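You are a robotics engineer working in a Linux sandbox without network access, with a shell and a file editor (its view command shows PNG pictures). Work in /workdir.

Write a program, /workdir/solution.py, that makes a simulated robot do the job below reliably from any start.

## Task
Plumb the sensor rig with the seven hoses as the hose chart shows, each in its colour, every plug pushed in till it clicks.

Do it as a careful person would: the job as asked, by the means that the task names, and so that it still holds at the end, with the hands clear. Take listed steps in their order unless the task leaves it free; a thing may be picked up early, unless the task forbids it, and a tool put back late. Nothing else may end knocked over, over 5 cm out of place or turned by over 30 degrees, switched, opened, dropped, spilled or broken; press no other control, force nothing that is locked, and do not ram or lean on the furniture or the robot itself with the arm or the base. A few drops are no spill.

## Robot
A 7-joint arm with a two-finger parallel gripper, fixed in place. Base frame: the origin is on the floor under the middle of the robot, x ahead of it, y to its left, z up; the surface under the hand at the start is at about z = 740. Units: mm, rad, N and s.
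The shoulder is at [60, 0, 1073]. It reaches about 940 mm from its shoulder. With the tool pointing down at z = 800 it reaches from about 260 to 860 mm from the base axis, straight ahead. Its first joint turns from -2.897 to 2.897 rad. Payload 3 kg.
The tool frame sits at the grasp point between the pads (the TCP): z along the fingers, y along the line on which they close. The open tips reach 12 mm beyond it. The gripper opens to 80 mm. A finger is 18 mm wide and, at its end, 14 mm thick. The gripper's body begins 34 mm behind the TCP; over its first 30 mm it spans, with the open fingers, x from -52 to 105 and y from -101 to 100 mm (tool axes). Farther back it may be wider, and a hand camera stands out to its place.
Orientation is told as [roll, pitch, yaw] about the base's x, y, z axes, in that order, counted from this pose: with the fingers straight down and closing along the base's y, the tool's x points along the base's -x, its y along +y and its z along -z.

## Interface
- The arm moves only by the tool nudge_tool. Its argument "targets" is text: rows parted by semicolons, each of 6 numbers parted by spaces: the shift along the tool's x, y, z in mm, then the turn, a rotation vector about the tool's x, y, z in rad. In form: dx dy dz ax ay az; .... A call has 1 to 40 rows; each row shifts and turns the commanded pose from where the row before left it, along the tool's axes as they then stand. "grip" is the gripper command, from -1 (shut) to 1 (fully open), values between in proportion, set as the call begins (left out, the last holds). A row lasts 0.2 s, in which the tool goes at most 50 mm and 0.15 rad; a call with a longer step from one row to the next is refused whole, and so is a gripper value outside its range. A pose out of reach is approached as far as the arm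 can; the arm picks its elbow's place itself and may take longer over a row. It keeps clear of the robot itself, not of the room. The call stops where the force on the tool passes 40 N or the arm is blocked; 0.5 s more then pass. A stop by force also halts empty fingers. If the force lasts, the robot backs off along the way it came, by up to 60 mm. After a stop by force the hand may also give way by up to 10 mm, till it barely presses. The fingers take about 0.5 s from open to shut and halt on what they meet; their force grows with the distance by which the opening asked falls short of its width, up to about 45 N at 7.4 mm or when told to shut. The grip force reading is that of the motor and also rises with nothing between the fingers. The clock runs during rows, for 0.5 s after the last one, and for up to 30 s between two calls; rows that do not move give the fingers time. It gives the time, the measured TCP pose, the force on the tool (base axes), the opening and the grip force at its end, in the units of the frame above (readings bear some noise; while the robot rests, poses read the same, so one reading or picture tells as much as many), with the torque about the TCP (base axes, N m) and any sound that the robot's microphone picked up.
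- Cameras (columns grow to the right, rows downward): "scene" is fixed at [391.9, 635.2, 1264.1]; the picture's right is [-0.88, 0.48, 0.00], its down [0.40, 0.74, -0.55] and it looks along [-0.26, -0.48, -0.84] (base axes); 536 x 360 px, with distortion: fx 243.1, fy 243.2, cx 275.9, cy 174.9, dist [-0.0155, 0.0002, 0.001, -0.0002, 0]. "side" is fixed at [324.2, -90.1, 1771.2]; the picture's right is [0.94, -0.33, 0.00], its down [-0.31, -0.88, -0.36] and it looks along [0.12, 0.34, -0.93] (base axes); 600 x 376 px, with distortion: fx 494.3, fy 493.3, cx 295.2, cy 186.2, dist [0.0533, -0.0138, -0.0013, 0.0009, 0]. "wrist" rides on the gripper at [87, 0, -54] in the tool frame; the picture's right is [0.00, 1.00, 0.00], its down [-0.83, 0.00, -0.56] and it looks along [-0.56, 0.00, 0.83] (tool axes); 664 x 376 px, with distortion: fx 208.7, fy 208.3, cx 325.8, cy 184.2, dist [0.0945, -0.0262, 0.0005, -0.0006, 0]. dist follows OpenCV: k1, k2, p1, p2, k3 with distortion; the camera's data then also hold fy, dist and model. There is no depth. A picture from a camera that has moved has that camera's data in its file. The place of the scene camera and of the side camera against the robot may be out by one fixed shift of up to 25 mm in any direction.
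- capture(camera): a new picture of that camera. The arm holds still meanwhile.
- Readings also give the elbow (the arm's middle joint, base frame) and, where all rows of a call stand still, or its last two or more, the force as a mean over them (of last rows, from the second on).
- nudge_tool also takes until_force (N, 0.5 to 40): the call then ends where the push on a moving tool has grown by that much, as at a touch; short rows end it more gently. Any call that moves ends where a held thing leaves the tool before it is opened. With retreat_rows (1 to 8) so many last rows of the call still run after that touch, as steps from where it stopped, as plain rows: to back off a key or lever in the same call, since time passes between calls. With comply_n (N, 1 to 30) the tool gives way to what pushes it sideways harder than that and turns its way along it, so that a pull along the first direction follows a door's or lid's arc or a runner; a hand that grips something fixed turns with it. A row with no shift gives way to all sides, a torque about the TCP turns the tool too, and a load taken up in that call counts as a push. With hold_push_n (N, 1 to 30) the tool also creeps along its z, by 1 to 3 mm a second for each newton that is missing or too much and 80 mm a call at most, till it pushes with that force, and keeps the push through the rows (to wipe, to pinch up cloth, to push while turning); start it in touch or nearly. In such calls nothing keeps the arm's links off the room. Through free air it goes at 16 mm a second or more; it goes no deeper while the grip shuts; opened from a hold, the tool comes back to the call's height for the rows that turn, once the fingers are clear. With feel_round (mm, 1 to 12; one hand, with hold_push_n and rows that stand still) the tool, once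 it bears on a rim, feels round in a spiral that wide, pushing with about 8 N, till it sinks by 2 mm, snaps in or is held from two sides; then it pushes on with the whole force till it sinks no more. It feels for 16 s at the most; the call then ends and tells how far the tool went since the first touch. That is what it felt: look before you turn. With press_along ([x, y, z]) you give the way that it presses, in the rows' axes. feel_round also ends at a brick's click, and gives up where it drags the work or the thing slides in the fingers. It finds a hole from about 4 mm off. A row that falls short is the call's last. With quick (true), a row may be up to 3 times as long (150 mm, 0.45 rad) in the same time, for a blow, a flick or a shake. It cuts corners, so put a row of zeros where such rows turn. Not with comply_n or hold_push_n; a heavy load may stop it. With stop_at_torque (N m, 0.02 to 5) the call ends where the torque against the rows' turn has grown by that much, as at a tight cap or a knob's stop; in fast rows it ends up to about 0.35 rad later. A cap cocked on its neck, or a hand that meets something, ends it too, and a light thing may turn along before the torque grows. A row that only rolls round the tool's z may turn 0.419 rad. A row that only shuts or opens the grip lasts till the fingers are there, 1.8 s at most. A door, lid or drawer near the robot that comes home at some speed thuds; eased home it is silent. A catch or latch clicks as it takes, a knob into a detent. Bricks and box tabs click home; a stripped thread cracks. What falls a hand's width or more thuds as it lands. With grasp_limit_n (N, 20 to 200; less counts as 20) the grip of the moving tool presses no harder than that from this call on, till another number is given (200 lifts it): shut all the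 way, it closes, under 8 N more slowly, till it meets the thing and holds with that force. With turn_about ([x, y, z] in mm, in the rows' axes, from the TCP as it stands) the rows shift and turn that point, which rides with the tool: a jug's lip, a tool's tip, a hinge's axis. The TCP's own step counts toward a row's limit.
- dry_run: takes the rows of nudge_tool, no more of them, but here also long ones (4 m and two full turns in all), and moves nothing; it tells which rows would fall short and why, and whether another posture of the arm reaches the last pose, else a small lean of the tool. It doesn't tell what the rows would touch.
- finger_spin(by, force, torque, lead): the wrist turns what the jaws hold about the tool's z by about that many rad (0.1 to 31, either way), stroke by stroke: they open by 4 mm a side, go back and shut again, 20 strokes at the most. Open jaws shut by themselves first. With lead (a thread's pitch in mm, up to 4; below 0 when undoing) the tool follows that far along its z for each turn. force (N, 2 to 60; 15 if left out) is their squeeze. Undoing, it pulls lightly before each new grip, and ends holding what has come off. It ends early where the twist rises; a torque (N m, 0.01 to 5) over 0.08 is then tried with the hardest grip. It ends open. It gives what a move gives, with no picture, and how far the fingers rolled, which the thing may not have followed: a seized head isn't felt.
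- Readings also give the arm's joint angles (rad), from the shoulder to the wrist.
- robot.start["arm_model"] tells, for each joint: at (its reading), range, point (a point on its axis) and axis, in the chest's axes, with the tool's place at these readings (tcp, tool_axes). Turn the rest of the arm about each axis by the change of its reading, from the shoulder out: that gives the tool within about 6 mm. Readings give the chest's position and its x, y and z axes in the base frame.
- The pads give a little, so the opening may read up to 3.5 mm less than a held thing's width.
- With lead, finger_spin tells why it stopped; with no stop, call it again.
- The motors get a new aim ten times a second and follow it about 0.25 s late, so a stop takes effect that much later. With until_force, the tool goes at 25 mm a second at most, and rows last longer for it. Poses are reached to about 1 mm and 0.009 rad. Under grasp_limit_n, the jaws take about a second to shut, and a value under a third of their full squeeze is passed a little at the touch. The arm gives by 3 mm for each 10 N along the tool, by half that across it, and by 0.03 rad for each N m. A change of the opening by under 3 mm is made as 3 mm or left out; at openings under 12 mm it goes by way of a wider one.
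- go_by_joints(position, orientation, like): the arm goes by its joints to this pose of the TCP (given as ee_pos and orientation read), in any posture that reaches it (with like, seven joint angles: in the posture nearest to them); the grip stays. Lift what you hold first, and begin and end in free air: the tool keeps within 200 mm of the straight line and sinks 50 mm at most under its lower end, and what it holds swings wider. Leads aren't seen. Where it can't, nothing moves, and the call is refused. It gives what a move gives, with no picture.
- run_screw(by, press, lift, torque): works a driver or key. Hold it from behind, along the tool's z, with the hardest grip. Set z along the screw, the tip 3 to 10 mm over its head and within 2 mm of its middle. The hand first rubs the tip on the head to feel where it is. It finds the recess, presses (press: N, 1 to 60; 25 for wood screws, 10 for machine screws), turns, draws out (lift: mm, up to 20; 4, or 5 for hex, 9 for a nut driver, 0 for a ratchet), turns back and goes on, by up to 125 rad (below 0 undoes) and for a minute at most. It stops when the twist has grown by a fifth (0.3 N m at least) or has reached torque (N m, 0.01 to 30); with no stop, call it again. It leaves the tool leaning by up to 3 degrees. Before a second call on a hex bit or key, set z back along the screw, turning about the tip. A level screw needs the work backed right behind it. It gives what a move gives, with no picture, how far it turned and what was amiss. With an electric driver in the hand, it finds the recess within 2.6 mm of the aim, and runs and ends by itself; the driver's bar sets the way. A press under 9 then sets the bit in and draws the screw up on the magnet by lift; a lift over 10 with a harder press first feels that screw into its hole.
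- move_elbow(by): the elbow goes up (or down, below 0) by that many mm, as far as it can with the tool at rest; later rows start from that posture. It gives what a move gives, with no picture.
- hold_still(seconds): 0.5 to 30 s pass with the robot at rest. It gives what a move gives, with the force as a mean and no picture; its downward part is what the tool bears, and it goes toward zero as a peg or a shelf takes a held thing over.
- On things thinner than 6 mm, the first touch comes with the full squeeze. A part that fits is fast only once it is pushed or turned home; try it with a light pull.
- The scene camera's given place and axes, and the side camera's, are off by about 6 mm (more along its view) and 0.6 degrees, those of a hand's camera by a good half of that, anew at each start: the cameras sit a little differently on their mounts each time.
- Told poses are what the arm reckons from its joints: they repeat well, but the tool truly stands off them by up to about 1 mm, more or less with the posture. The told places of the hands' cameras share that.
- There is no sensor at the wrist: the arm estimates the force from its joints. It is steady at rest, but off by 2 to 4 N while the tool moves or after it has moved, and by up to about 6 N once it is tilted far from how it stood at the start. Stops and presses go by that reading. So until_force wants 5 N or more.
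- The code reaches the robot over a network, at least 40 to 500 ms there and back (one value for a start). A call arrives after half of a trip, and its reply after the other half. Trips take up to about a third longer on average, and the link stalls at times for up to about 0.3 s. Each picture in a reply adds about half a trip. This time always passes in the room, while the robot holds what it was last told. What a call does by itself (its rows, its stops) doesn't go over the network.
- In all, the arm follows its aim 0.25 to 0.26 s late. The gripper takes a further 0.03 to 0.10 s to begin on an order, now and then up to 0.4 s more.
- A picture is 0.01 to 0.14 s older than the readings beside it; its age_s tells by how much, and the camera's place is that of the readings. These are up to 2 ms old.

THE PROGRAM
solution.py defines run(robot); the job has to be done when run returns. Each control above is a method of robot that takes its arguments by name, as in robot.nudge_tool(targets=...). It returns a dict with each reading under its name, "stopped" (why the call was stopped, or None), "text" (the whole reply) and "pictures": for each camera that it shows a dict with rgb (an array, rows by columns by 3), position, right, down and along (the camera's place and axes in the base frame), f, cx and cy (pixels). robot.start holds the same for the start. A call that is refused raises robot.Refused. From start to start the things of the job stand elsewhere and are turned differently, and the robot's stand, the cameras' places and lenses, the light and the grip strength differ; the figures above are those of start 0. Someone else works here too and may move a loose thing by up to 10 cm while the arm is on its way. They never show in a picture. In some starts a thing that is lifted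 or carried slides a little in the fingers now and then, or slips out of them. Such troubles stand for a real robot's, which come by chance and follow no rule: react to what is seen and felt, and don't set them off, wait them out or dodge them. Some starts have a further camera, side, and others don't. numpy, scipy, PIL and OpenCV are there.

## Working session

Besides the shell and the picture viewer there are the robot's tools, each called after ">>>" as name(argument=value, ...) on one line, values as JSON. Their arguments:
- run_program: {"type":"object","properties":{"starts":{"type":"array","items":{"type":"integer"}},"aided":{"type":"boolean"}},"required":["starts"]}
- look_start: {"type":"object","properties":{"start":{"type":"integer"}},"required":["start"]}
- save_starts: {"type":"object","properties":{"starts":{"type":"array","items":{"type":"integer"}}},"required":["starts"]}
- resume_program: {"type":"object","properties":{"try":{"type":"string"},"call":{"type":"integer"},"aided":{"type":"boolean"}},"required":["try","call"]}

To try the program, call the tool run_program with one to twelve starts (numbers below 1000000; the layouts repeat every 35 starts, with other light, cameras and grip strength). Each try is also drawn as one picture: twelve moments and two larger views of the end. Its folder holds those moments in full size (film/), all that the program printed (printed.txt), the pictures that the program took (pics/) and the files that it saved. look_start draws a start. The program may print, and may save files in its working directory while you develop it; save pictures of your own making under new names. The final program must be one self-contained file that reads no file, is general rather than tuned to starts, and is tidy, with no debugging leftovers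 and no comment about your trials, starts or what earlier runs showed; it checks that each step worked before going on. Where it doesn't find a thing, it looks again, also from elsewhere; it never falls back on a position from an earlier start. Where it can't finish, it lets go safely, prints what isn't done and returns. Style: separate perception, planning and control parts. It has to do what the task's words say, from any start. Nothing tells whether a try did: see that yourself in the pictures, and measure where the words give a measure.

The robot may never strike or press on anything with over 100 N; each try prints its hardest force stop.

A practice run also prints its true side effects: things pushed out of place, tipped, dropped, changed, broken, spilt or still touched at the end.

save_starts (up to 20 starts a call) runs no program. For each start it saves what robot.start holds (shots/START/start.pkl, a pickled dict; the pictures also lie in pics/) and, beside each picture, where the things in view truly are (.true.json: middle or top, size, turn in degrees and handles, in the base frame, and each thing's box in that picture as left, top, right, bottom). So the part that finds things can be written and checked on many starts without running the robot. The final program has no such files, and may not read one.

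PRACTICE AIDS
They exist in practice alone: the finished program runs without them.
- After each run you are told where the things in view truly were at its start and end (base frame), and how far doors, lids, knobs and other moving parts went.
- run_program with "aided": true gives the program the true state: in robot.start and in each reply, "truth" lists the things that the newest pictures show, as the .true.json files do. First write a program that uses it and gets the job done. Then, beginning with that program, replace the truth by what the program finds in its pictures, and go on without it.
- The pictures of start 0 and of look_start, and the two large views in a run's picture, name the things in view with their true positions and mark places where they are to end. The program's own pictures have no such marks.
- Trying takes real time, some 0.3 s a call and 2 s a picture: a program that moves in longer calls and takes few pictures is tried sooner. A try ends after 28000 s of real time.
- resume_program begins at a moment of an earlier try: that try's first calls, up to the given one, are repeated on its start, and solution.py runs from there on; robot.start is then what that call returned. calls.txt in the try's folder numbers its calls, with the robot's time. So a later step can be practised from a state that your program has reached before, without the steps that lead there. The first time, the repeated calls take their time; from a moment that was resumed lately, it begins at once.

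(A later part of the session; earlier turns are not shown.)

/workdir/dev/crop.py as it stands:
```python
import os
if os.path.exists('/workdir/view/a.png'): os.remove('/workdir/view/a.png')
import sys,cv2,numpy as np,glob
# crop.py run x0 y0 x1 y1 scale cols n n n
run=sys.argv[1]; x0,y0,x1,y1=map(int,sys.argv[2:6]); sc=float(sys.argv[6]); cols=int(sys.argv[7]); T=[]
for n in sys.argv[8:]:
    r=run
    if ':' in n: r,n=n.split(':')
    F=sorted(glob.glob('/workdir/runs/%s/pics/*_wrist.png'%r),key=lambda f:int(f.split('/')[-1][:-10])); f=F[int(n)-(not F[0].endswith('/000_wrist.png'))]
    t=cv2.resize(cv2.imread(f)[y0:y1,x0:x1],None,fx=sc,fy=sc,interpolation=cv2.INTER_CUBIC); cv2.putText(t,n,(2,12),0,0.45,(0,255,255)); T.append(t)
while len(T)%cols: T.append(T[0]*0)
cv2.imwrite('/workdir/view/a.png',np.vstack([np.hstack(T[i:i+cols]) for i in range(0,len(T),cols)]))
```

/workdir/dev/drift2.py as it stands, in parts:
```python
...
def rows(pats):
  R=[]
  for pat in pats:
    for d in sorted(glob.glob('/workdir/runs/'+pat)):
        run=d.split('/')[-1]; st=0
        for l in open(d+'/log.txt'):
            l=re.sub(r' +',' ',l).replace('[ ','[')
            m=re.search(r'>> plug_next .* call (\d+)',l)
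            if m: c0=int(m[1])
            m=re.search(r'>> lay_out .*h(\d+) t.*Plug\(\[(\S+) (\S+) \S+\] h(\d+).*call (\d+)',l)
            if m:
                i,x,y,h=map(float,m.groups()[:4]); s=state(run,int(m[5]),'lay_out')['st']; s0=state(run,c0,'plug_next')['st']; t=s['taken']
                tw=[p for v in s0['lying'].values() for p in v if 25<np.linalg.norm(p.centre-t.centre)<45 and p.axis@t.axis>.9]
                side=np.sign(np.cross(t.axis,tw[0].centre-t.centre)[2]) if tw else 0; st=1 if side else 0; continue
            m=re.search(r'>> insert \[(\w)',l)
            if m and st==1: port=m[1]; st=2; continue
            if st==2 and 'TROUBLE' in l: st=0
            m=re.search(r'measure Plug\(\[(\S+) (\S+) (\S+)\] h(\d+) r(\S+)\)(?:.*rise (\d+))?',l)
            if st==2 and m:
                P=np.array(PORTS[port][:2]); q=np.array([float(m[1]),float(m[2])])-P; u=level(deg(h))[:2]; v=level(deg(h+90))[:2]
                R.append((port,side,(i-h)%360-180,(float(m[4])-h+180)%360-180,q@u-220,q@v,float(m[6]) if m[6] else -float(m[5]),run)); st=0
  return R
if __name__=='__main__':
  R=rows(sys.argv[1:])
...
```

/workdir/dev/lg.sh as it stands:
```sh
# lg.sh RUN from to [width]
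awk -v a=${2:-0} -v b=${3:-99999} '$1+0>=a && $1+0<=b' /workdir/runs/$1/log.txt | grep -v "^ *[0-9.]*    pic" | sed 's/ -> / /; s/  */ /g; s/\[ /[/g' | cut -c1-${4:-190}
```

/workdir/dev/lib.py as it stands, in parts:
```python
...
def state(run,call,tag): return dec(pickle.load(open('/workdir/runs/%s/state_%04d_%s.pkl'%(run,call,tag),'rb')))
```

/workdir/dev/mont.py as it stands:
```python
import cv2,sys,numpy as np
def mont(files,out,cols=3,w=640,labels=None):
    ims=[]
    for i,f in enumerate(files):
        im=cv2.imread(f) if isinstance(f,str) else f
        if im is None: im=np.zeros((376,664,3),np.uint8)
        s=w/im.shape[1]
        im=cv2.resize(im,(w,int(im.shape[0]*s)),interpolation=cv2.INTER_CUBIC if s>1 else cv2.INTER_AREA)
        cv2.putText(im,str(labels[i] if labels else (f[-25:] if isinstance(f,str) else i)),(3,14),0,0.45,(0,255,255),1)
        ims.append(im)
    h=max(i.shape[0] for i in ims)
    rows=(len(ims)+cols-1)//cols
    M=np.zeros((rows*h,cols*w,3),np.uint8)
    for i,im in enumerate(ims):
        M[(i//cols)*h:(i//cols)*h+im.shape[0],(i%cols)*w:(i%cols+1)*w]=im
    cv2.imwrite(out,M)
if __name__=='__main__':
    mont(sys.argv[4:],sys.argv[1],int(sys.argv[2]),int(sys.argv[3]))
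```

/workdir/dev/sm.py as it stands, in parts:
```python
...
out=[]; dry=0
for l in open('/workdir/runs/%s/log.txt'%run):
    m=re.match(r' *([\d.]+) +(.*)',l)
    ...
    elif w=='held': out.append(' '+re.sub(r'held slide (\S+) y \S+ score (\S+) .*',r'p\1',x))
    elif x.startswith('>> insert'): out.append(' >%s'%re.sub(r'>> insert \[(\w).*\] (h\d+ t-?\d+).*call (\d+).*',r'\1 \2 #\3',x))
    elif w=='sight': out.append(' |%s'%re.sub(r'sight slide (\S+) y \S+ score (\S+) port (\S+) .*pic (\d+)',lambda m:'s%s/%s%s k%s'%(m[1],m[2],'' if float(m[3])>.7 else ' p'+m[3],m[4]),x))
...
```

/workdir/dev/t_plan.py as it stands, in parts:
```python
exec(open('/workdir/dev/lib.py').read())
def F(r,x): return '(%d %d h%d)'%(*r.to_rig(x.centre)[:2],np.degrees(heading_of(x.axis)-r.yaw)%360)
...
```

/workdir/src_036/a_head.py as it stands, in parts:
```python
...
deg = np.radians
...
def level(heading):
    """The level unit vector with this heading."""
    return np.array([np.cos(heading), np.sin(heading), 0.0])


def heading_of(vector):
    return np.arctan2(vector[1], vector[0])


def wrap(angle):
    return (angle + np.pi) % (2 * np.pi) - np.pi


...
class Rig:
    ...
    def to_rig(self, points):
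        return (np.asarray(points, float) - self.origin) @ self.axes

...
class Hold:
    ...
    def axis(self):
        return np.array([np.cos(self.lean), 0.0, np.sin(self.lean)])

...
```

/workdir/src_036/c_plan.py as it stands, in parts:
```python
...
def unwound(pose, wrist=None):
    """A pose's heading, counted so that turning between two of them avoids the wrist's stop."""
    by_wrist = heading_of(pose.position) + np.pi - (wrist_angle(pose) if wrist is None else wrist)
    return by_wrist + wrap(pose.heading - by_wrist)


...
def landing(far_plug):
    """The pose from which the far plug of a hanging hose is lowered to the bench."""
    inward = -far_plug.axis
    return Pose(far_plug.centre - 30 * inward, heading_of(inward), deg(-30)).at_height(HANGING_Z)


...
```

View /workdir/runs/037_start420034/film.png

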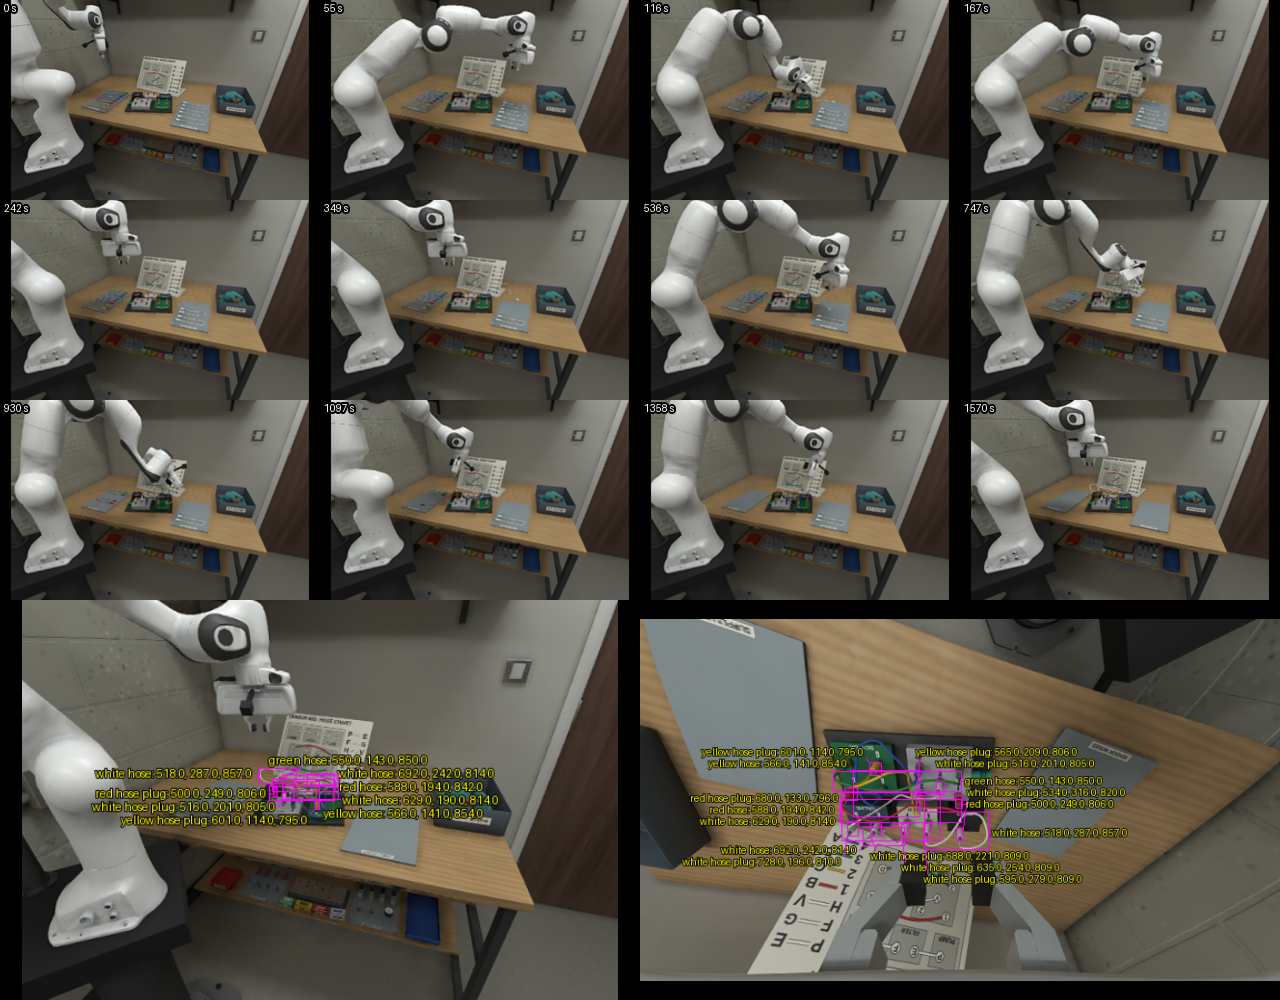

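```bash
cd /workdir; sh dev/lg.sh 037_start420034 235 560 190 | grep -v unfold; echo; sh dev/lg.sh 037_start70008 1225 1560 170 | grep -v unfold
```

```text
 238.1 >> plug_next [white] call 134 q [0.4 0.2 -0. 2.2 -0.1 0.4 0.1] skew 0.01
 249.8 loose_plugs [Plug([-44 -283 14] h75 r0) Plug([-80 -273 14] h75 r0) Plug([-131 -259 14] h75 r0) Plug([-168 -249 14] h74 r0)]
 260.3 measure Plug([-80 -273 14] h76 r0) side 1.16 pic 30
 267.8 held slide -0.7 y -0.1 score 0.46 pic 31 
 267.8 pick Plug([-80 -273 14] h76 r0)
 267.8 >> lay_out [Ins(Pose([125 -198 76] h142 t20)) Plug([3 -378 14] h242 r0)] call 154 q [-0. 1. -0.1 1.3 0.5 1.3 0.5] skew 0.12
 293.2 >> insert [H Ins(Pose([125 -198 76] h142 t20))] call 159 q [0.3 0.6 -0. 1.8 0. 0.4 -0.1] skew 0.01
 296.8 sight slide -0.6 y -0.0 score 0.43 port 0.90 [0.1 -0.1 0. ] pic 34
 304.9 turn_upright None Hold([-5.9 -0. 12.4] 71) ball [-10.2 -0.1 5.8] F [0.5 -0.9 -0.2] 
 313.6 find_hole None -1.0 1.2 ball [0.9 0.3 2.3] F [0.5 0.9 1.1] 
 323.2 push False ball [-0.1 0.2 -1.5] F [-3.1 0.3 7.9] 9@31 13@29 17@28 19@28 23@28 22@27 8@27
 327.6 regrip None ball [0. -0.4 -6. ] F [0.4 -0.8 0.1] 
 335.9 push True ball [-0.6 -0.1 -10.2] F [-5.9 -0.6 5.9] 9@24 15@24 20@23 22@22 24@19 6@19
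 335.9 seat None
 344.8 >> plug_next [white] call 192 q [0.3 0.4 0. 1.9 0. 0.5 -0.1] skew 0.00
 354.6 loose_plugs [Plug([107 -412 6] h224 r-0)]
 354.6 pick TROUBLE the plug cannot be reached Pose([-8 -289 203] h122 t-12)
 354.6 plug_next TROUBLE the plug cannot be reached Pose([-8 -289 203] h122 t-12)
 371.6 inspect lost set() pic 39
 371.6 >> plug_next [white] call 213 q [0.1 0.6 0.2 1.4 -0.1 1.4 0. ] skew 0.14
 382.1 loose_plugs [Plug([107 -411 6] h225 r-0)]
 382.1 pick TROUBLE the plug cannot be reached Pose([-7 -287 204] h122 t-12)
 382.1 plug_next TROUBLE the plug cannot be reached Pose([-7 -287 204] h122 t-12)
 397.6 inspect lost set() pic 44
 397.6 >> plug_next [white] call 234 q [0.1 0.6 0.2 1.4 -0.1 1.4 0. ] skew 0.14
 407.5 loose_plugs [Plug([103 -408 14] h212 r-0)]
 407.5 pick TROUBLE the plug cannot be reached Pose([-5 -287 203] h122 t-12)
 407.5 plug_next TROUBLE the plug cannot be reached Pose([-5 -287 203] h122 t-12)
 423.9 inspect lost set() pic 49
 444.6 draw_out True ball [0.5 -0.5 13.2] F [-0.3 -1.4 -0.1] 
 444.6 unplug None
 444.6 >> lay_out [Ins(Pose([111 -190 84] h122 t25)) Plug([-59 -327 14] h221 r0)] call 268 q [0.2 0.6 0.1 1.9 -0.2 0.3 0.3] skew 0.09
 473.3 >> insert [H Ins(Pose([111 -190 84] h122 t25))] call 273 q [0.2 0.5 0. 1.9 -0.4 0.3 0.6] skew 0.09
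 476.8 sight slide 0.5 y -0.1 score 0.49 port 0.91 [-0.7 0.5 0. ] pic 52
 485.2 turn_upright None Hold([-1.6 -0.1 12. ] 69) ball [-13.2 0.4 7.1] F [1.4 0.1 -0.5] 
 495.7 find_hole None 0.9 2.2 ball [-0.4 0.6 -0.5] F [-0.8 -1. 0.3] 
 505.3 push False ball [-1.2 0.2 -3.9] F [-4.2 -2.1 6.9] 8@29 12@28 16@27 19@26 23@26 24@26 7@26
 509.5 regrip None ball [-0.8 0.5 -5.5] F [0.1 1.6 0.1] 
 520.4 push True ball [-0.8 0.4 -9.6] F [-6.9 -1.8 6.5] 9@24 16@24 20@23 26@23 28@23 30@23 24@20 6@19
 520.4 seat None
 529.3 >> plug_next [white] call 308 q [0.2 0.4 0.1 1.9 -0.4 0.4 0.6] skew 0.09
 537.9 loose_plugs [Plug([-130 -259 14] h75 r0) Plug([-48 -330 14] h210 r-0) Plug([-167 -248 14] h75 r0)]
 546.8 measure Plug([-48 -328 16] h209 r0) side 1.20 pic 56
 554.6 held slide -0.1 y 1.0 score 0.56 pic 57 
 554.6 pick Plug([-48 -328 16] h209 r0)
 554.6 >> carry [Pose([9 -14 78] h122 t20) [728.5 197. 798.5]] call 328 q [0.2 1.1 -0.1 1.2 -0.8 1.2 -0.9] skew 0.02

1239.9 elbow q [0.6 -0.1 0.6 2.1 -0.5 1.2 -1.4] skew 0.65 > q [0.6 -0.1 0.6 2.1 -0.5 1.2 -1.4] skew 0.65 
1246.5 >> insert [P Ins(Pose([120 57 92] h222 t20))] call 696 q [0.3 0.4 0.4 2. 0.2 0.5 -1. ] skew 0.29
1249.6 sight slide -1.8 y -0.2 score 0.42 port 0.91 [1.1 0.5 0. ] pic 117
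1258.7 turn_upright None Hold([-6.3 -0.2 10.1] 71) ball [-8.5 0. 6.7] F [-2.3 -0.4 -0.5] 
1268.0 find_hole None -0.3 1.4 ball [2.1 0.6 1.5] F [-1.1 -1.3 1.6] 
1277.3 push False ball [0.8 0.6 -2.5] F [-3.9 3.6 4.8] 10@27 15@26 19@25 22@25 23@25 23@24 5@24
1281.2 regrip None ball [0.4 0.7 -5.5] F [-0.8 0.6 0.3] 
1287.8 push True ball [0.3 0.5 -9.5] F [-1.7 2.4 5.6] 12@24 19@24 26@24 21@20 6@20
1287.8 seat None
1296.1 >> plug_next [white] call 729 q [0.2 0.3 0.4 2.1 0.3 0.6 -1. ] skew 0.35
1303.7 loose_plugs [Plug([141 180 6] h129 r0)]
1312.2 measure Plug([134 184 16] h121 r-10) side 1.21 pic 121
1318.9 measure Plug([139 183 14] h134 r0) side 0.01 pic 123
1318.9 pick TROUBLE the plug is no longer where it was Pose([138 177 64] h122 t-25)
1318.9 plug_next TROUBLE the plug is no longer where it was Pose([138 177 64] h122 t-25)
1341.4 inspect lost set() pic 126
1341.4 >> plug_next [white] call 762 q [0.4 0.6 -0.1 1.4 0. 1.4 -0. ] skew 0.06
1351.0 loose_plugs []
1359.1 measure Plug([139 183 14] h131 r0) side 0.01 pic 130
1359.1 pick TROUBLE the plug is no longer where it was Pose([145 171 54] h109 t-30)
1359.1 plug_next TROUBLE the plug is no longer where it was Pose([145 171 54] h109 t-30)
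1381.0 inspect lost set() pic 133
1381.0 >> plug_next [white] call 789 q [0.5 0.6 -0.1 1.4 0.1 1.4 -0.1] skew 0.08
1391.5 loose_plugs []
1400.4 measure Plug([140 186 14] h176 r0) side -0.01 pic 137
1400.4 pick TROUBLE the plug is no longer where it was Pose([144 172 54] h109 t-30)
1400.4 plug_next TROUBLE the plug is no longer where it was Pose([144 172 54] h109 t-30)
1423.4 inspect lost set() pic 140
1441.7 draw_out True ball [1. 0.2 9.3] F [-0.5 0.2 0.6] 
1441.7 unplug None
1441.7 >> lay_out [Ins(Pose([113 53 95] h232 t20)) Plug([93 266 14] h94 r0)] call 827 q [0.3 0.5 0.3 2.1 0.4 0.4 -1.3] skew 0.22
1467.5 >> insert [P Ins(Pose([113 53 95] h232 t20))] call 832 q [0.1 0.4 0.5 2. 0.2 0.5 -1.2] skew 0.42
1468.9 elbow q [0.1 0.4 0.5 2. 0.2 0.5 -1.2] skew 0.42 > q [0.5 0.4 0.1 2. 0.5 0.6 -1.3] skew 0.07 
1472.0 sight slide 0.1 y -0.4 score 0.40 port 0.91 [1.3 -0.6 0. ] pic 143
1481.8 turn_upright None Hold([-2.3 -0.4 11.7] 72) ball [-8.3 -0.4 6.1] F [-0.8 0.1 1.1] 
1491.3 find_hole None 1.2 1.5 ball [0.6 -0.7 -0.1] F [-1.6 -0.2 1.8] 
1500.7 push False ball [1.6 -0.7 -3.5] F [-5.4 3.7 4.6] 11@29 15@28 20@27 22@26 23@26 24@26 5@26
1504.4 regrip None ball [1.5 -0.8 -4.9] F [-1.4 0.2 1.8] 
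1511.1 push True ball [1.3 -0.8 -9.1] F [-2.8 3.3 3.1] 12@25 20@25 25@25 24@21 3@20
1511.1 seat None
1519.0 >> plug_next [white] call 867 q [0.5 0.3 0.1 2.1 0.4 0.7 -1.3] skew 0.08
1526.5 loose_plugs [Plug([107 277 14] h91 r0)]
1534.4 measure Plug([107 277 16] h91 r0) side 1.15 pic 147
1541.9 held slide 0.0 y 1.3 score 0.52 pic 148 
1541.9 pick Plug([107 277 16] h91 r0)
1541.9 >> carry [Pose([120 -15 82] h222 t20) [566.8 375.2 809.9]] call 887 q [0.7 0.8 0.2 1.7 1. 0.8 0.9] skew 0.08
1556.5 >> insert [E Ins(Pose([120 -15 82] h222 t20))] call 889 q [0.3 0.3 0.2 2. 0.3 0.7 -1.1] skew 0.15
```

```bash
cd /workdir; sh dev/lg.sh 037_start315028 800 1030 200 | grep -v unfold; echo; sh dev/lg.sh 037_start245020 1110 1200 220
```

```text
 802.2 >> insert [1 Ins(Pose([19 49 78] h320 t20))] call 477 q [1. 0.3 -0.4 2.1 0.4 1.1 -2.8] skew 0.44
 803.1 elbow q [1. 0.3 -0.4 2.1 0.4 1.1 -2.8] skew 0.44 > q [1. 0.3 -0.4 2.1 0.4 1.1 -2.8] skew 0.44 
 806.0 sight slide -1.0 y -0.4 score 0.67 port 0.90 [0.1 -0.2 0. ] pic 84
 814.5 turn_upright None Hold([-6.2 -0.4 11. ] 73) ball [-9.6 0.1 6.4] F [-0.2 0.9 -2.2] 
 823.3 find_hole None 0.5 2.1 ball [-0.2 -0.1 0. ] F [-0.5 0.5 -1.4] 
 832.0 push False ball [1.2 -0.1 -3.3] F [4.4 1.9 0.9] 11@27 17@26 22@25 24@25 20@25 25@24 1@24
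 835.2 regrip None ball [-0.2 -0.8 -5. ] F [1.6 0.2 -1.6] 
 847.5 push True ball [0.5 -0.7 -11.8] F [2.4 2.3 3.1] 11@24 20@24 26@24 30@23 26@22 31@22 30@21 25@19 23@18 3@18
 847.5 seat None
 856.2 >> plug_next [red] call 516 q [0.9 0.2 -0.3 2. 0.3 1.2 -2.7] skew 0.34
 864.3 loose_plugs [Plug([-166 170 6] h127 r0)]
 870.8 measure Plug([-166 171 10] h127 r-22) side 0.73 pic 88
 880.3 sweep_clear [-5.8 -25.3 0. ]
 882.3 #536 Pose([-187 155 15] h127 t-23) F [1.7, 0.4, 0.5] 27.0 stopped in row 7: the force on the tool passed its limit at 40 N (the readings are from after the stop); the c
 884.1 held slide -9.4 y 1.3 score 0.24 pic 89 
 884.1 unsound slide -9.4 y 1.3 score 0.24 pic 89
 887.3 held slide 0.7 y 1.1 score 0.25 pic 90 
 887.3 pick Plug([-166 171 10] h127 r-22)
 887.3 >> carry [Pose([34 -160 68] h250 t20) [477.7 311.7 795.2]] call 544 q [0.6 0.3 0.3 2.8 0.8 0.4 0.3] skew 0.11
 902.9 >> insert [B Ins(Pose([34 -160 68] h250 t20))] call 547 q [0.4 0.2 -0.2 2. 0.5 1. -2. ] skew 0.23
 907.0 sight slide 1.3 y 0.7 score 0.33 port 0.90 [-0.8 -0.3 0. ] pic 93
 914.3 turn_upright None Hold([-5.7 0.7 13.2] 74) ball [-12.9 0.4 6.4] F [0.7 -0.1 -2.2] 
 919.1 find_hole failed - ball [-6. -0.4 -3.3] F [0.7 0.5 -0.5]
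 921.0 seat TROUBLE the port's hole was not found Pose([27 -180 90] h250 t20)
 930.7 sight slide -0.5 y -0.7 score 0.40 port 0.91 [-0.9 -0.1 0. ] pic 96
 938.0 turn_upright None Hold([-5.8 -0. 12.8] 73) ball [-12.8 -0.3 7.1] F [1.1 0.4 -1.8] 
 943.0 find_hole failed - ball [-6.4 -0.4 -4.1] F [0.3 0.6 0.5]
 944.8 seat TROUBLE the port's hole was not found Pose([26 -180 88] h250 t20)
 957.4 sight slide 2.7 y -0.1 score 0.37 port 0.90 [-0.8 -0.5 0. ] pic 99
 964.7 turn_upright None Hold([-5. -0.1 15.4] 74) ball [-13.6 -0.9 6.8] F [1.2 0.5 -2.3] 
 969.5 find_hole failed - ball [-5.9 -1. -2.6] F [0.6 0.2 -0.1]
 971.3 seat TROUBLE the port's hole was not found Pose([23 -177 92] h210 t20)
 971.3 insert TROUBLE the port's hole was not found Pose([23 -177 92] h210 t20)
 971.3 plug_next TROUBLE the port's hole was not found Pose([23 -177 92] h210 t20)
 971.3 plan_set_down Plug([-109 207 14] h130 r0)
 971.3 >> carry [Pose([-105 203 30] h130 t-40) [477.7 311.7 795.2]] call 590 q [0.4 0.4 -0.1 2.2 0.9 0.5 -1.7] skew 0.25
 998.7 set_down None
1010.2 inspect lost set() pic 102
1010.2 >> plug_next [red] call 610 q [0.5 0.5 -0.2 1.6 0.1 1.3 -0.1] skew 0.15
1018.9 loose_plugs [Plug([-105 196 14] h121 r0)]
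1025.5 measure Plug([-106 196 18] h118 r-19) side 0.80 pic 106

1115.0 push True ball [0.1 -0.1 -6. ] F [3.6 1. -3.6] 11@27 16@26 22@25 19@22 20@22 -4@22
1115.0 seat None
1123.6 >> plug_next [green] call 596 q [0.9 -0.1 -0.5 2.4 0.3 1. -2.3] skew 0.51
1128.3 unfold q [0.9 -0.1 -0.5 2.4 0.3 1. -2.3] skew 0.51 > q [0.5 -0.5 0. 2.5 -0. 1.1 -0.7] skew 0.00 
1132.9 loose_plugs [Plug([-69 269 14] h83 r0)]
1138.4 pick TROUBLE a pose was out of reach Pose([-175 276 185] h85 t-44)
1138.4 plug_next TROUBLE a pose was out of reach Pose([-175 276 185] h85 t-44)
1147.1 unfold q [0.4 -0.7 0.4 3. 1.1 1.3 0.8] skew 0.26 > q [1.1 -0.4 0. 2.5 0. 1.1 -0.7] skew 0.05 
1156.4 inspect lost set() pic 104
1156.4 >> plug_next [green] call 620 q [0.5 0.5 -0.2 1.5 0.1 1.3 -0.1] skew 0.17
1162.2 unfold q [0.5 0.5 -0.2 1.5 0.1 1.3 -0.1] skew 0.17 > q [0.3 -0.5 0. 2.5 0. 1.1 -0.8] skew 0.03 
1167.1 loose_plugs [Plug([-69 269 14] h83 r0)]
1167.1 dry no would fall short: row 3 (row 3: joint 4 at its end (1 is at the shoulder); short by 4.0 mm and 0.052 rad; another posture of the arm reaches the last pose)
1176.3 measure Plug([-69 268 16] h81 r0) side 0.68 pic 108
1184.4 held slide -3.1 y -0.4 score 0.57 pic 109 
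1188.6 held slide 0.2 y -0.2 score 0.55 pic 110 
1188.6 pick Plug([-69 268 16] h81 r0)
1188.6 >> carry [Pose([-29 -159 68] h268 t20) [436. 233.3 795. ]] call 645 q [0.4 0.4 0.5 2.6 1.4 0.6 0.3] skew 0.34
```

```bash
cd /workdir; sh dev/lg.sh 037_start70008 1195 1245 170 | grep -v unfold; python3 dev/crop.py 037_start70008 0 0 664 376 0.75 3 118 119 120 121 122 123 127 128 130
```

```text
1197.7 loose_plugs [Plug([-50 -305 14] h97 r0) Plug([-88 -311 14] h97 r0)]
1207.3 measure Plug([-50 -305 15] h97 r0) side 1.24 pic 113
1214.8 held slide -1.1 y 1.6 score 0.53 pic 114 
1214.8 pick Plug([-50 -305 15] h97 r0)
1214.8 >> lay_out [Ins(Pose([120 57 92] h222 t20)) Plug([-5 235 14] h121 r0)] call 690 q [-0.1 1. -0. 1.3 0.5 1.5 0.4] skew 0.04
1239.9 elbow q [0.6 -0.1 0.6 2.1 -0.5 1.2 -1.4] skew 0.65 > q [0.6 -0.1 0.6 2.1 -0.5 1.2 -1.4] skew 0.65 
```

View /workdir/view/a.png

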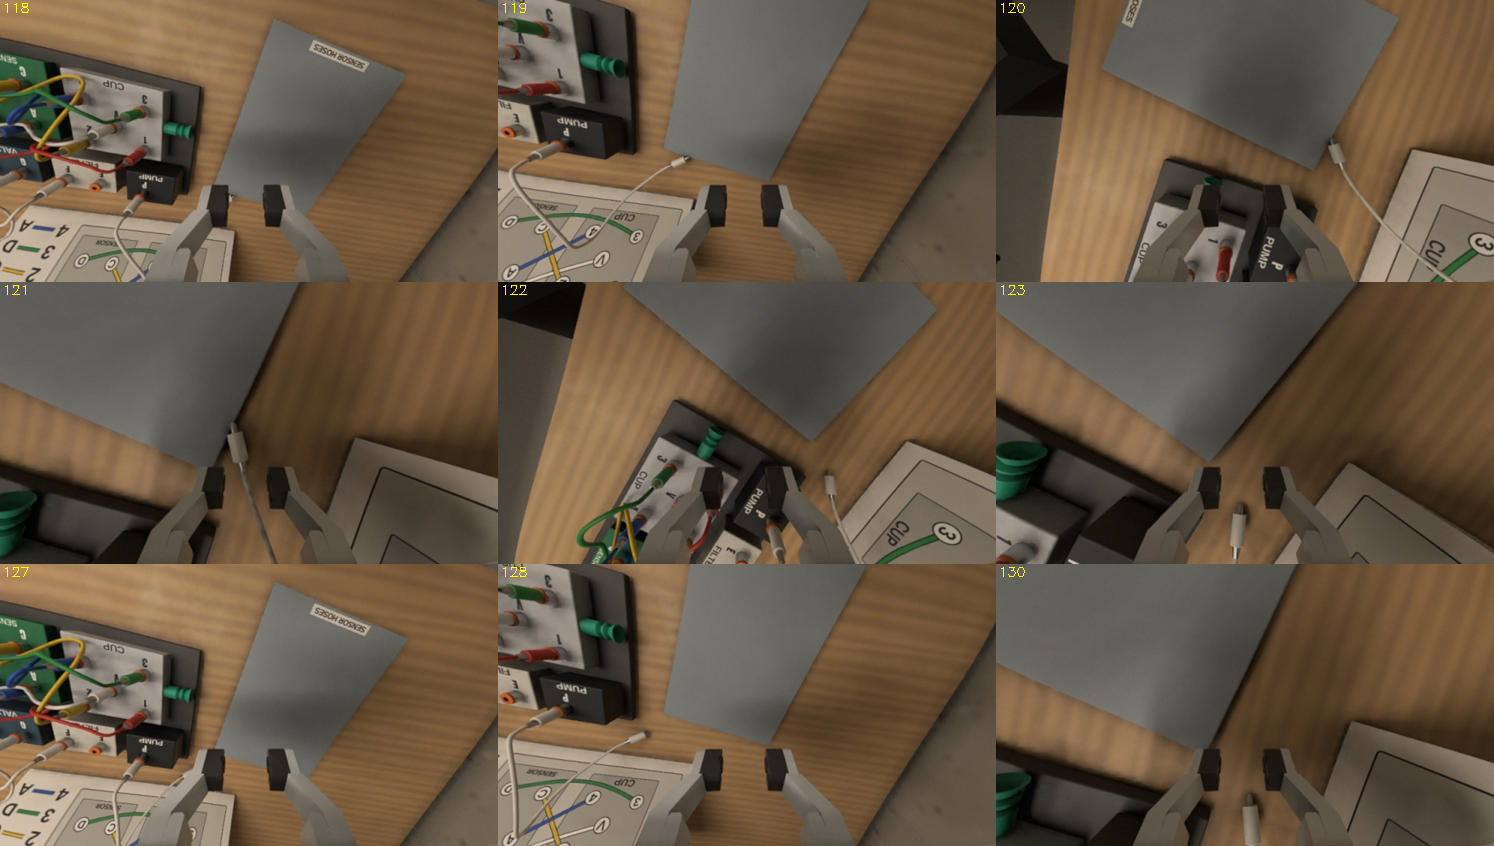

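```bash
cd /workdir; cat > dev/drift3.py <<'E'
exec(open('/workdir/dev/lib.py').read())
import re
def rows(pats):
  R=[]
  for pat in pats:
    for d in sorted(glob.glob('/workdir/runs/'+pat)):
        run=d.split('/')[-1]; st=0
        for l in open(d+'/log.txt'):
            l=re.sub(r' +',' ',l).replace('[ ','[')
            m=re.search(r'>> plug_next .* call (\d+)',l)
            if m: c0=int(m[1])
            if ' unplug ' in l: c0=None
            m=re.search(r'>> lay_out .*call (\d+)',l)
            if m:
                st=0
                if c0 is None: continue
                S=state(run,int(m[1]),'lay_out'); s=S['st']; s0=state(run,c0,'plug_next')['st']; t=s['taken']; ins,far=S['args'][:2]; rig=s['rig']
                tw=[p for v in s0['lying'].values() for p in v if 25<np.linalg.norm(p.centre-t.centre)<45 and p.axis@t.axis>.9]
                side=np.sign(np.cross(t.axis,tw[0].centre-t.centre)[2]) if tw else 0; st=1 if side else 0
                turn=np.degrees(unwound(ins.home)-unwound(landing(far))); planned=rig.to_rig(far.centre); h=heading_of(far.axis)-rig.yaw; continue
            m=re.search(r'>> insert \[(\w)',l)
            if m and st==1: port=m[1]; st=2; continue
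            if st==2 and 'seat TROUBLE' in l: st=0
            if st==2 and 'loose_plugs' in l:
                C=[tuple(map(float,x)) for x in re.findall(r'Plug\(\[(\S+) (\S+) (\S+)\] h(\d+)',l)]
                C=[c for c in C if np.cos(deg(c[3])-h)>0]
                if not C: continue
                c=min(C,key=lambda c:np.hypot(*(np.array(c[:2])-planned[:2])))
                q=np.array(c[:2])-planned[:2]
                if abs(turn)<150: R.append((port,side,turn*side,np.degrees(wrap(deg(c[3])-h))*side,q@level(h)[:2],q@level(h+np.pi/2)[:2]*side,c[2],run))
                st=0
  return R
if __name__=='__main__':
  R=rows(sys.argv[1:]); pickle.dump(R,open('/tmp/R.pkl','wb'))
  for lo in range(-110,110,10):
    E=[r for r in R if lo<=r[2]<lo+10]
    if E: A=np.array([r[2:6] for r in E]); print('e',lo,len(E),''.join(sorted(set(r[0] for r in E))),'| dh,out,side mean',A.mean(0).round()[1:],'sd',A.std(0).round()[1:],'worst',A[np.argmax(np.hypot(A[:,2],A[:,3]))].round()[1:],'off mat',sum(r[6]<10 for r in E))
  for r in sorted(R,key=lambda r:r[2]):
    if r[2]<-60: print(r[0],int(r[1]),*[int(x) for x in r[2:7]],end=' | ')
E
python3 dev/drift3.py '02[4-9]*' '03[0-47]*'
```

```text
e -110 1 H | dh,out,side mean [  0. -23. -41.] sd [0. 0. 0.] worst [  0. -23. -41.] off mat 0
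e -100 5 GH | dh,out,side mean [ 15. -17. -70.] sd [18. 16. 16.] worst [ 11. -49. -84.] off mat 0
e -90 9 GH | dh,out,side mean [ -7.   0. -64.] sd [ 6. 11. 11.] worst [-10. -16. -80.] off mat 3
e -80 42 AGHP | dh,out,side mean [ -0.  -0. -57.] sd [14. 24. 16.] worst [   8. -122.  -97.] off mat 5
e -70 33 AGHP | dh,out,side mean [-12.  10. -47.] sd [ 6.  9. 14.] worst [-32. -15. -94.] off mat 6
e -60 16 GHP | dh,out,side mean [-12.  14. -41.] sd [ 7. 11. 13.] worst [-25. -10. -70.] off mat 3
e -50 16 AEGH | dh,out,side mean [-22. -33. -32.] sd [ 16. 130.  18.] worst [ -60. -464.  -85.] off mat 4
e -40 21 1ACGH | dh,out,side mean [-14.  25. -17.] sd [5. 6. 8.] worst [-18.  32. -29.] off mat 0
e -30 36 1ACGH | dh,out,side mean [-13.  16.  -7.] sd [10. 60. 39.] worst [  44. -337.  221.] off mat 0
e -20 20 13AH | dh,out,side mean [-16.  25. -14.] sd [ 3.  7. 12.] worst [-25.  16. -63.] off mat 1
e -10 45 13ACHP | dh,out,side mean [-16.  17.  -5.] sd [ 4.  6. 15.] worst [-1. 14. 62.] off mat 2
e 0 44 13ABCHP | dh,out,side mean [-20.   4.  -7.] sd [16. 32. 24.] worst [  49. -161.   43.] off mat 4
e 10 51 13ACH | dh,out,side mean [-23.   9.  -5.] sd [ 9. 18. 13.] worst [ -75. -113.  -84.] off mat 2
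e 20 21 1ACD | dh,out,side mean [-25.   1.   6.] sd [ 8. 10. 16.] worst [-6. -9. 73.] off mat 1
e 30 5 AC | dh,out,side mean [-47. -45.   8.] sd [ 6. 25. 10.] worst [-47. -73.  18.] off mat 0
e 40 5 C | dh,out,side mean [-48. -69.  27.] sd [1. 5. 2.] worst [-49. -75.  30.] off mat 0
e 50 5 ACP | dh,out,side mean [-44. -69.  31.] sd [3. 3. 4.] worst [-43. -72.  38.] off mat 0
e 60 9 ACP | dh,out,side mean [-43. -83.  45.] sd [ 3. 12.  4.] worst [ -35. -106.   50.] off mat 0
e 70 8 ACP | dh,out,side mean [-38. -94.  53.] sd [ 4. 17.  6.] worst [ -32. -129.   64.] off mat 0
e 80 4 P | dh,out,side mean [ -27. -101.   63.] sd [3. 6. 6.] worst [ -32. -106.   71.] off mat 1
e 90 2 GP | dh,out,side mean [-34. -95.  52.] sd [ 3. 10.  5.] worst [ -36. -105.   47.] off mat 0
H -1 -106 0 -23 -40 14 | H -1 -99 10 -48 -83 14 | G -1 -93 38 -15 -84 14 | H -1 -93 0 -8 -43 14 | G -1 -92 33 -6 -76 14 | G -1 -91 -8 -6 -60 14 | G -1 -88 3 17 -62 14 | G -1 -88 0 -1 -46 14 | H -1 -87 -12 -12 -73 14 | H -1 -84 -14 -9 -77 6 | G -1 -83 -3 -1 -55 14 | H -1 -82 -9 12 -71 6 | H -1 -82 -14 8 -57 14 | G -1 -81 -5 5 -50 14 | H -1 -81 -9 -16 -79 6 | H -1 -79 30 6 -47 14 | H -1 -79 27 -66 -49 15 | H -1 -79 -1 7 -40 14 | H -1 -79 17 -19 -107 6 | P 1 -79 17 -25 -74 14 | P 1 -79 -6 -1 -50 14 | G -1 -79 22 -2 -71 14 | G -1 -79 -1 16 -63 14 | P 1 -78 12 -15 -76 14 | P 1 -78 8 -121 -97 6 | H -1 -78 -1 12 -41 14 | G -1 -78 5 22 -42 14 | G -1 -78 -10 -4 -46 14 | P 1 -77 -18 7 -52 14 | P 1 -77 11 -8 -71 14 | P 1 -77 21 -7 -73 14 | P 1 -77 24 -3 -70 14 | P 1 -77 -4 0 -47 14 | P 1 -77 -1 1 -32 14 | G -1 -77 0 20 -57 14 | G -1 -77 -11 2 -48 14 | H -1 -76 -7 -1 -45 14 | H -1 -75 -16 -15 -76 6 | A -1 -75 20 7 -66 14 | A -1 -75 21 4 -65 14 | P 1 -74 -8 2 -47 14 | G -1 -74 -13 8 -73 6 | G -1 -74 -1 19 -48 14 | G -1 -74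 -12 20 -42 15 | G -1 -74 -17 16 -49 14 | G -1 -74 5 19 -45 14 | H -1 -73 -21 2 -72 14 | H -1 -73 -3 7 -34 14 | P 1 -72 -11 4 -48 14 | P 1 -72 -20 7 -48 14 | P 1 -72 -9 6 -46 14 | G -1 -72 -19 10 -67 6 | G -1 -72 0 15 -54 14 | H -1 -72 -7 9 -37 14 | P 1 -71 -5 3 -44 14 | P 1 -71 -12 4 -43 14 | H -1 -70 -11 11 -54 14 | G -1 -70 0 20 -28 14 | P 1 -69 -12 0 -46 14 | P 1 -69 -11 6 -42 14 | H -1 -69 -16 17 -39 14 | P 1 -68 -11 7 -46 14 | P 1 -68 -14 7 -43 14 | A -1 -68 -21 23 -58 14 | P -1 -68 -8 8 -37 14 | P -1 -68 -7 7 -12 14 | H -1 -67 -13 11 -42 14 | H -1 -67 -7 14 -38 14 | H -1 -66 -13 20 -48 14 | G -1 -66 -11 18 -41 14 | G -1 -65 -15 5 -71 6 | G -1 -64 -8 18 -50 14 | H -1 -64 -27 -10 -74 6 | P 1 -64 -15 2 -46 14 | H -1 -64 -10 11 -37 14 | P 1 -64 -12 6 -40 14 | P 1 -64 -15 3 -41 14 | G -1 -64 -14 12 -45 14 | G -1 -64 -4 20 -36 14 | G -1 -64 -9 13 -46 14 | G -1 -64 -10 15 -39 14 | G -1 -64 -15 10 -48 14 | H -1 -64 -15 -8 -56 14 | G -1 -63 -11 13 -49 14 | P -1 -63 -9 3 -39 14 | H -1 -63 -31 -14 -94 6 | H -1 -61 -18 -1 -74 6 | G -1 -61 -6 19 -39 14 | H -1 -60 -6 14 -47 6 | H -1 -60 -3 14 -46 6 | 
```

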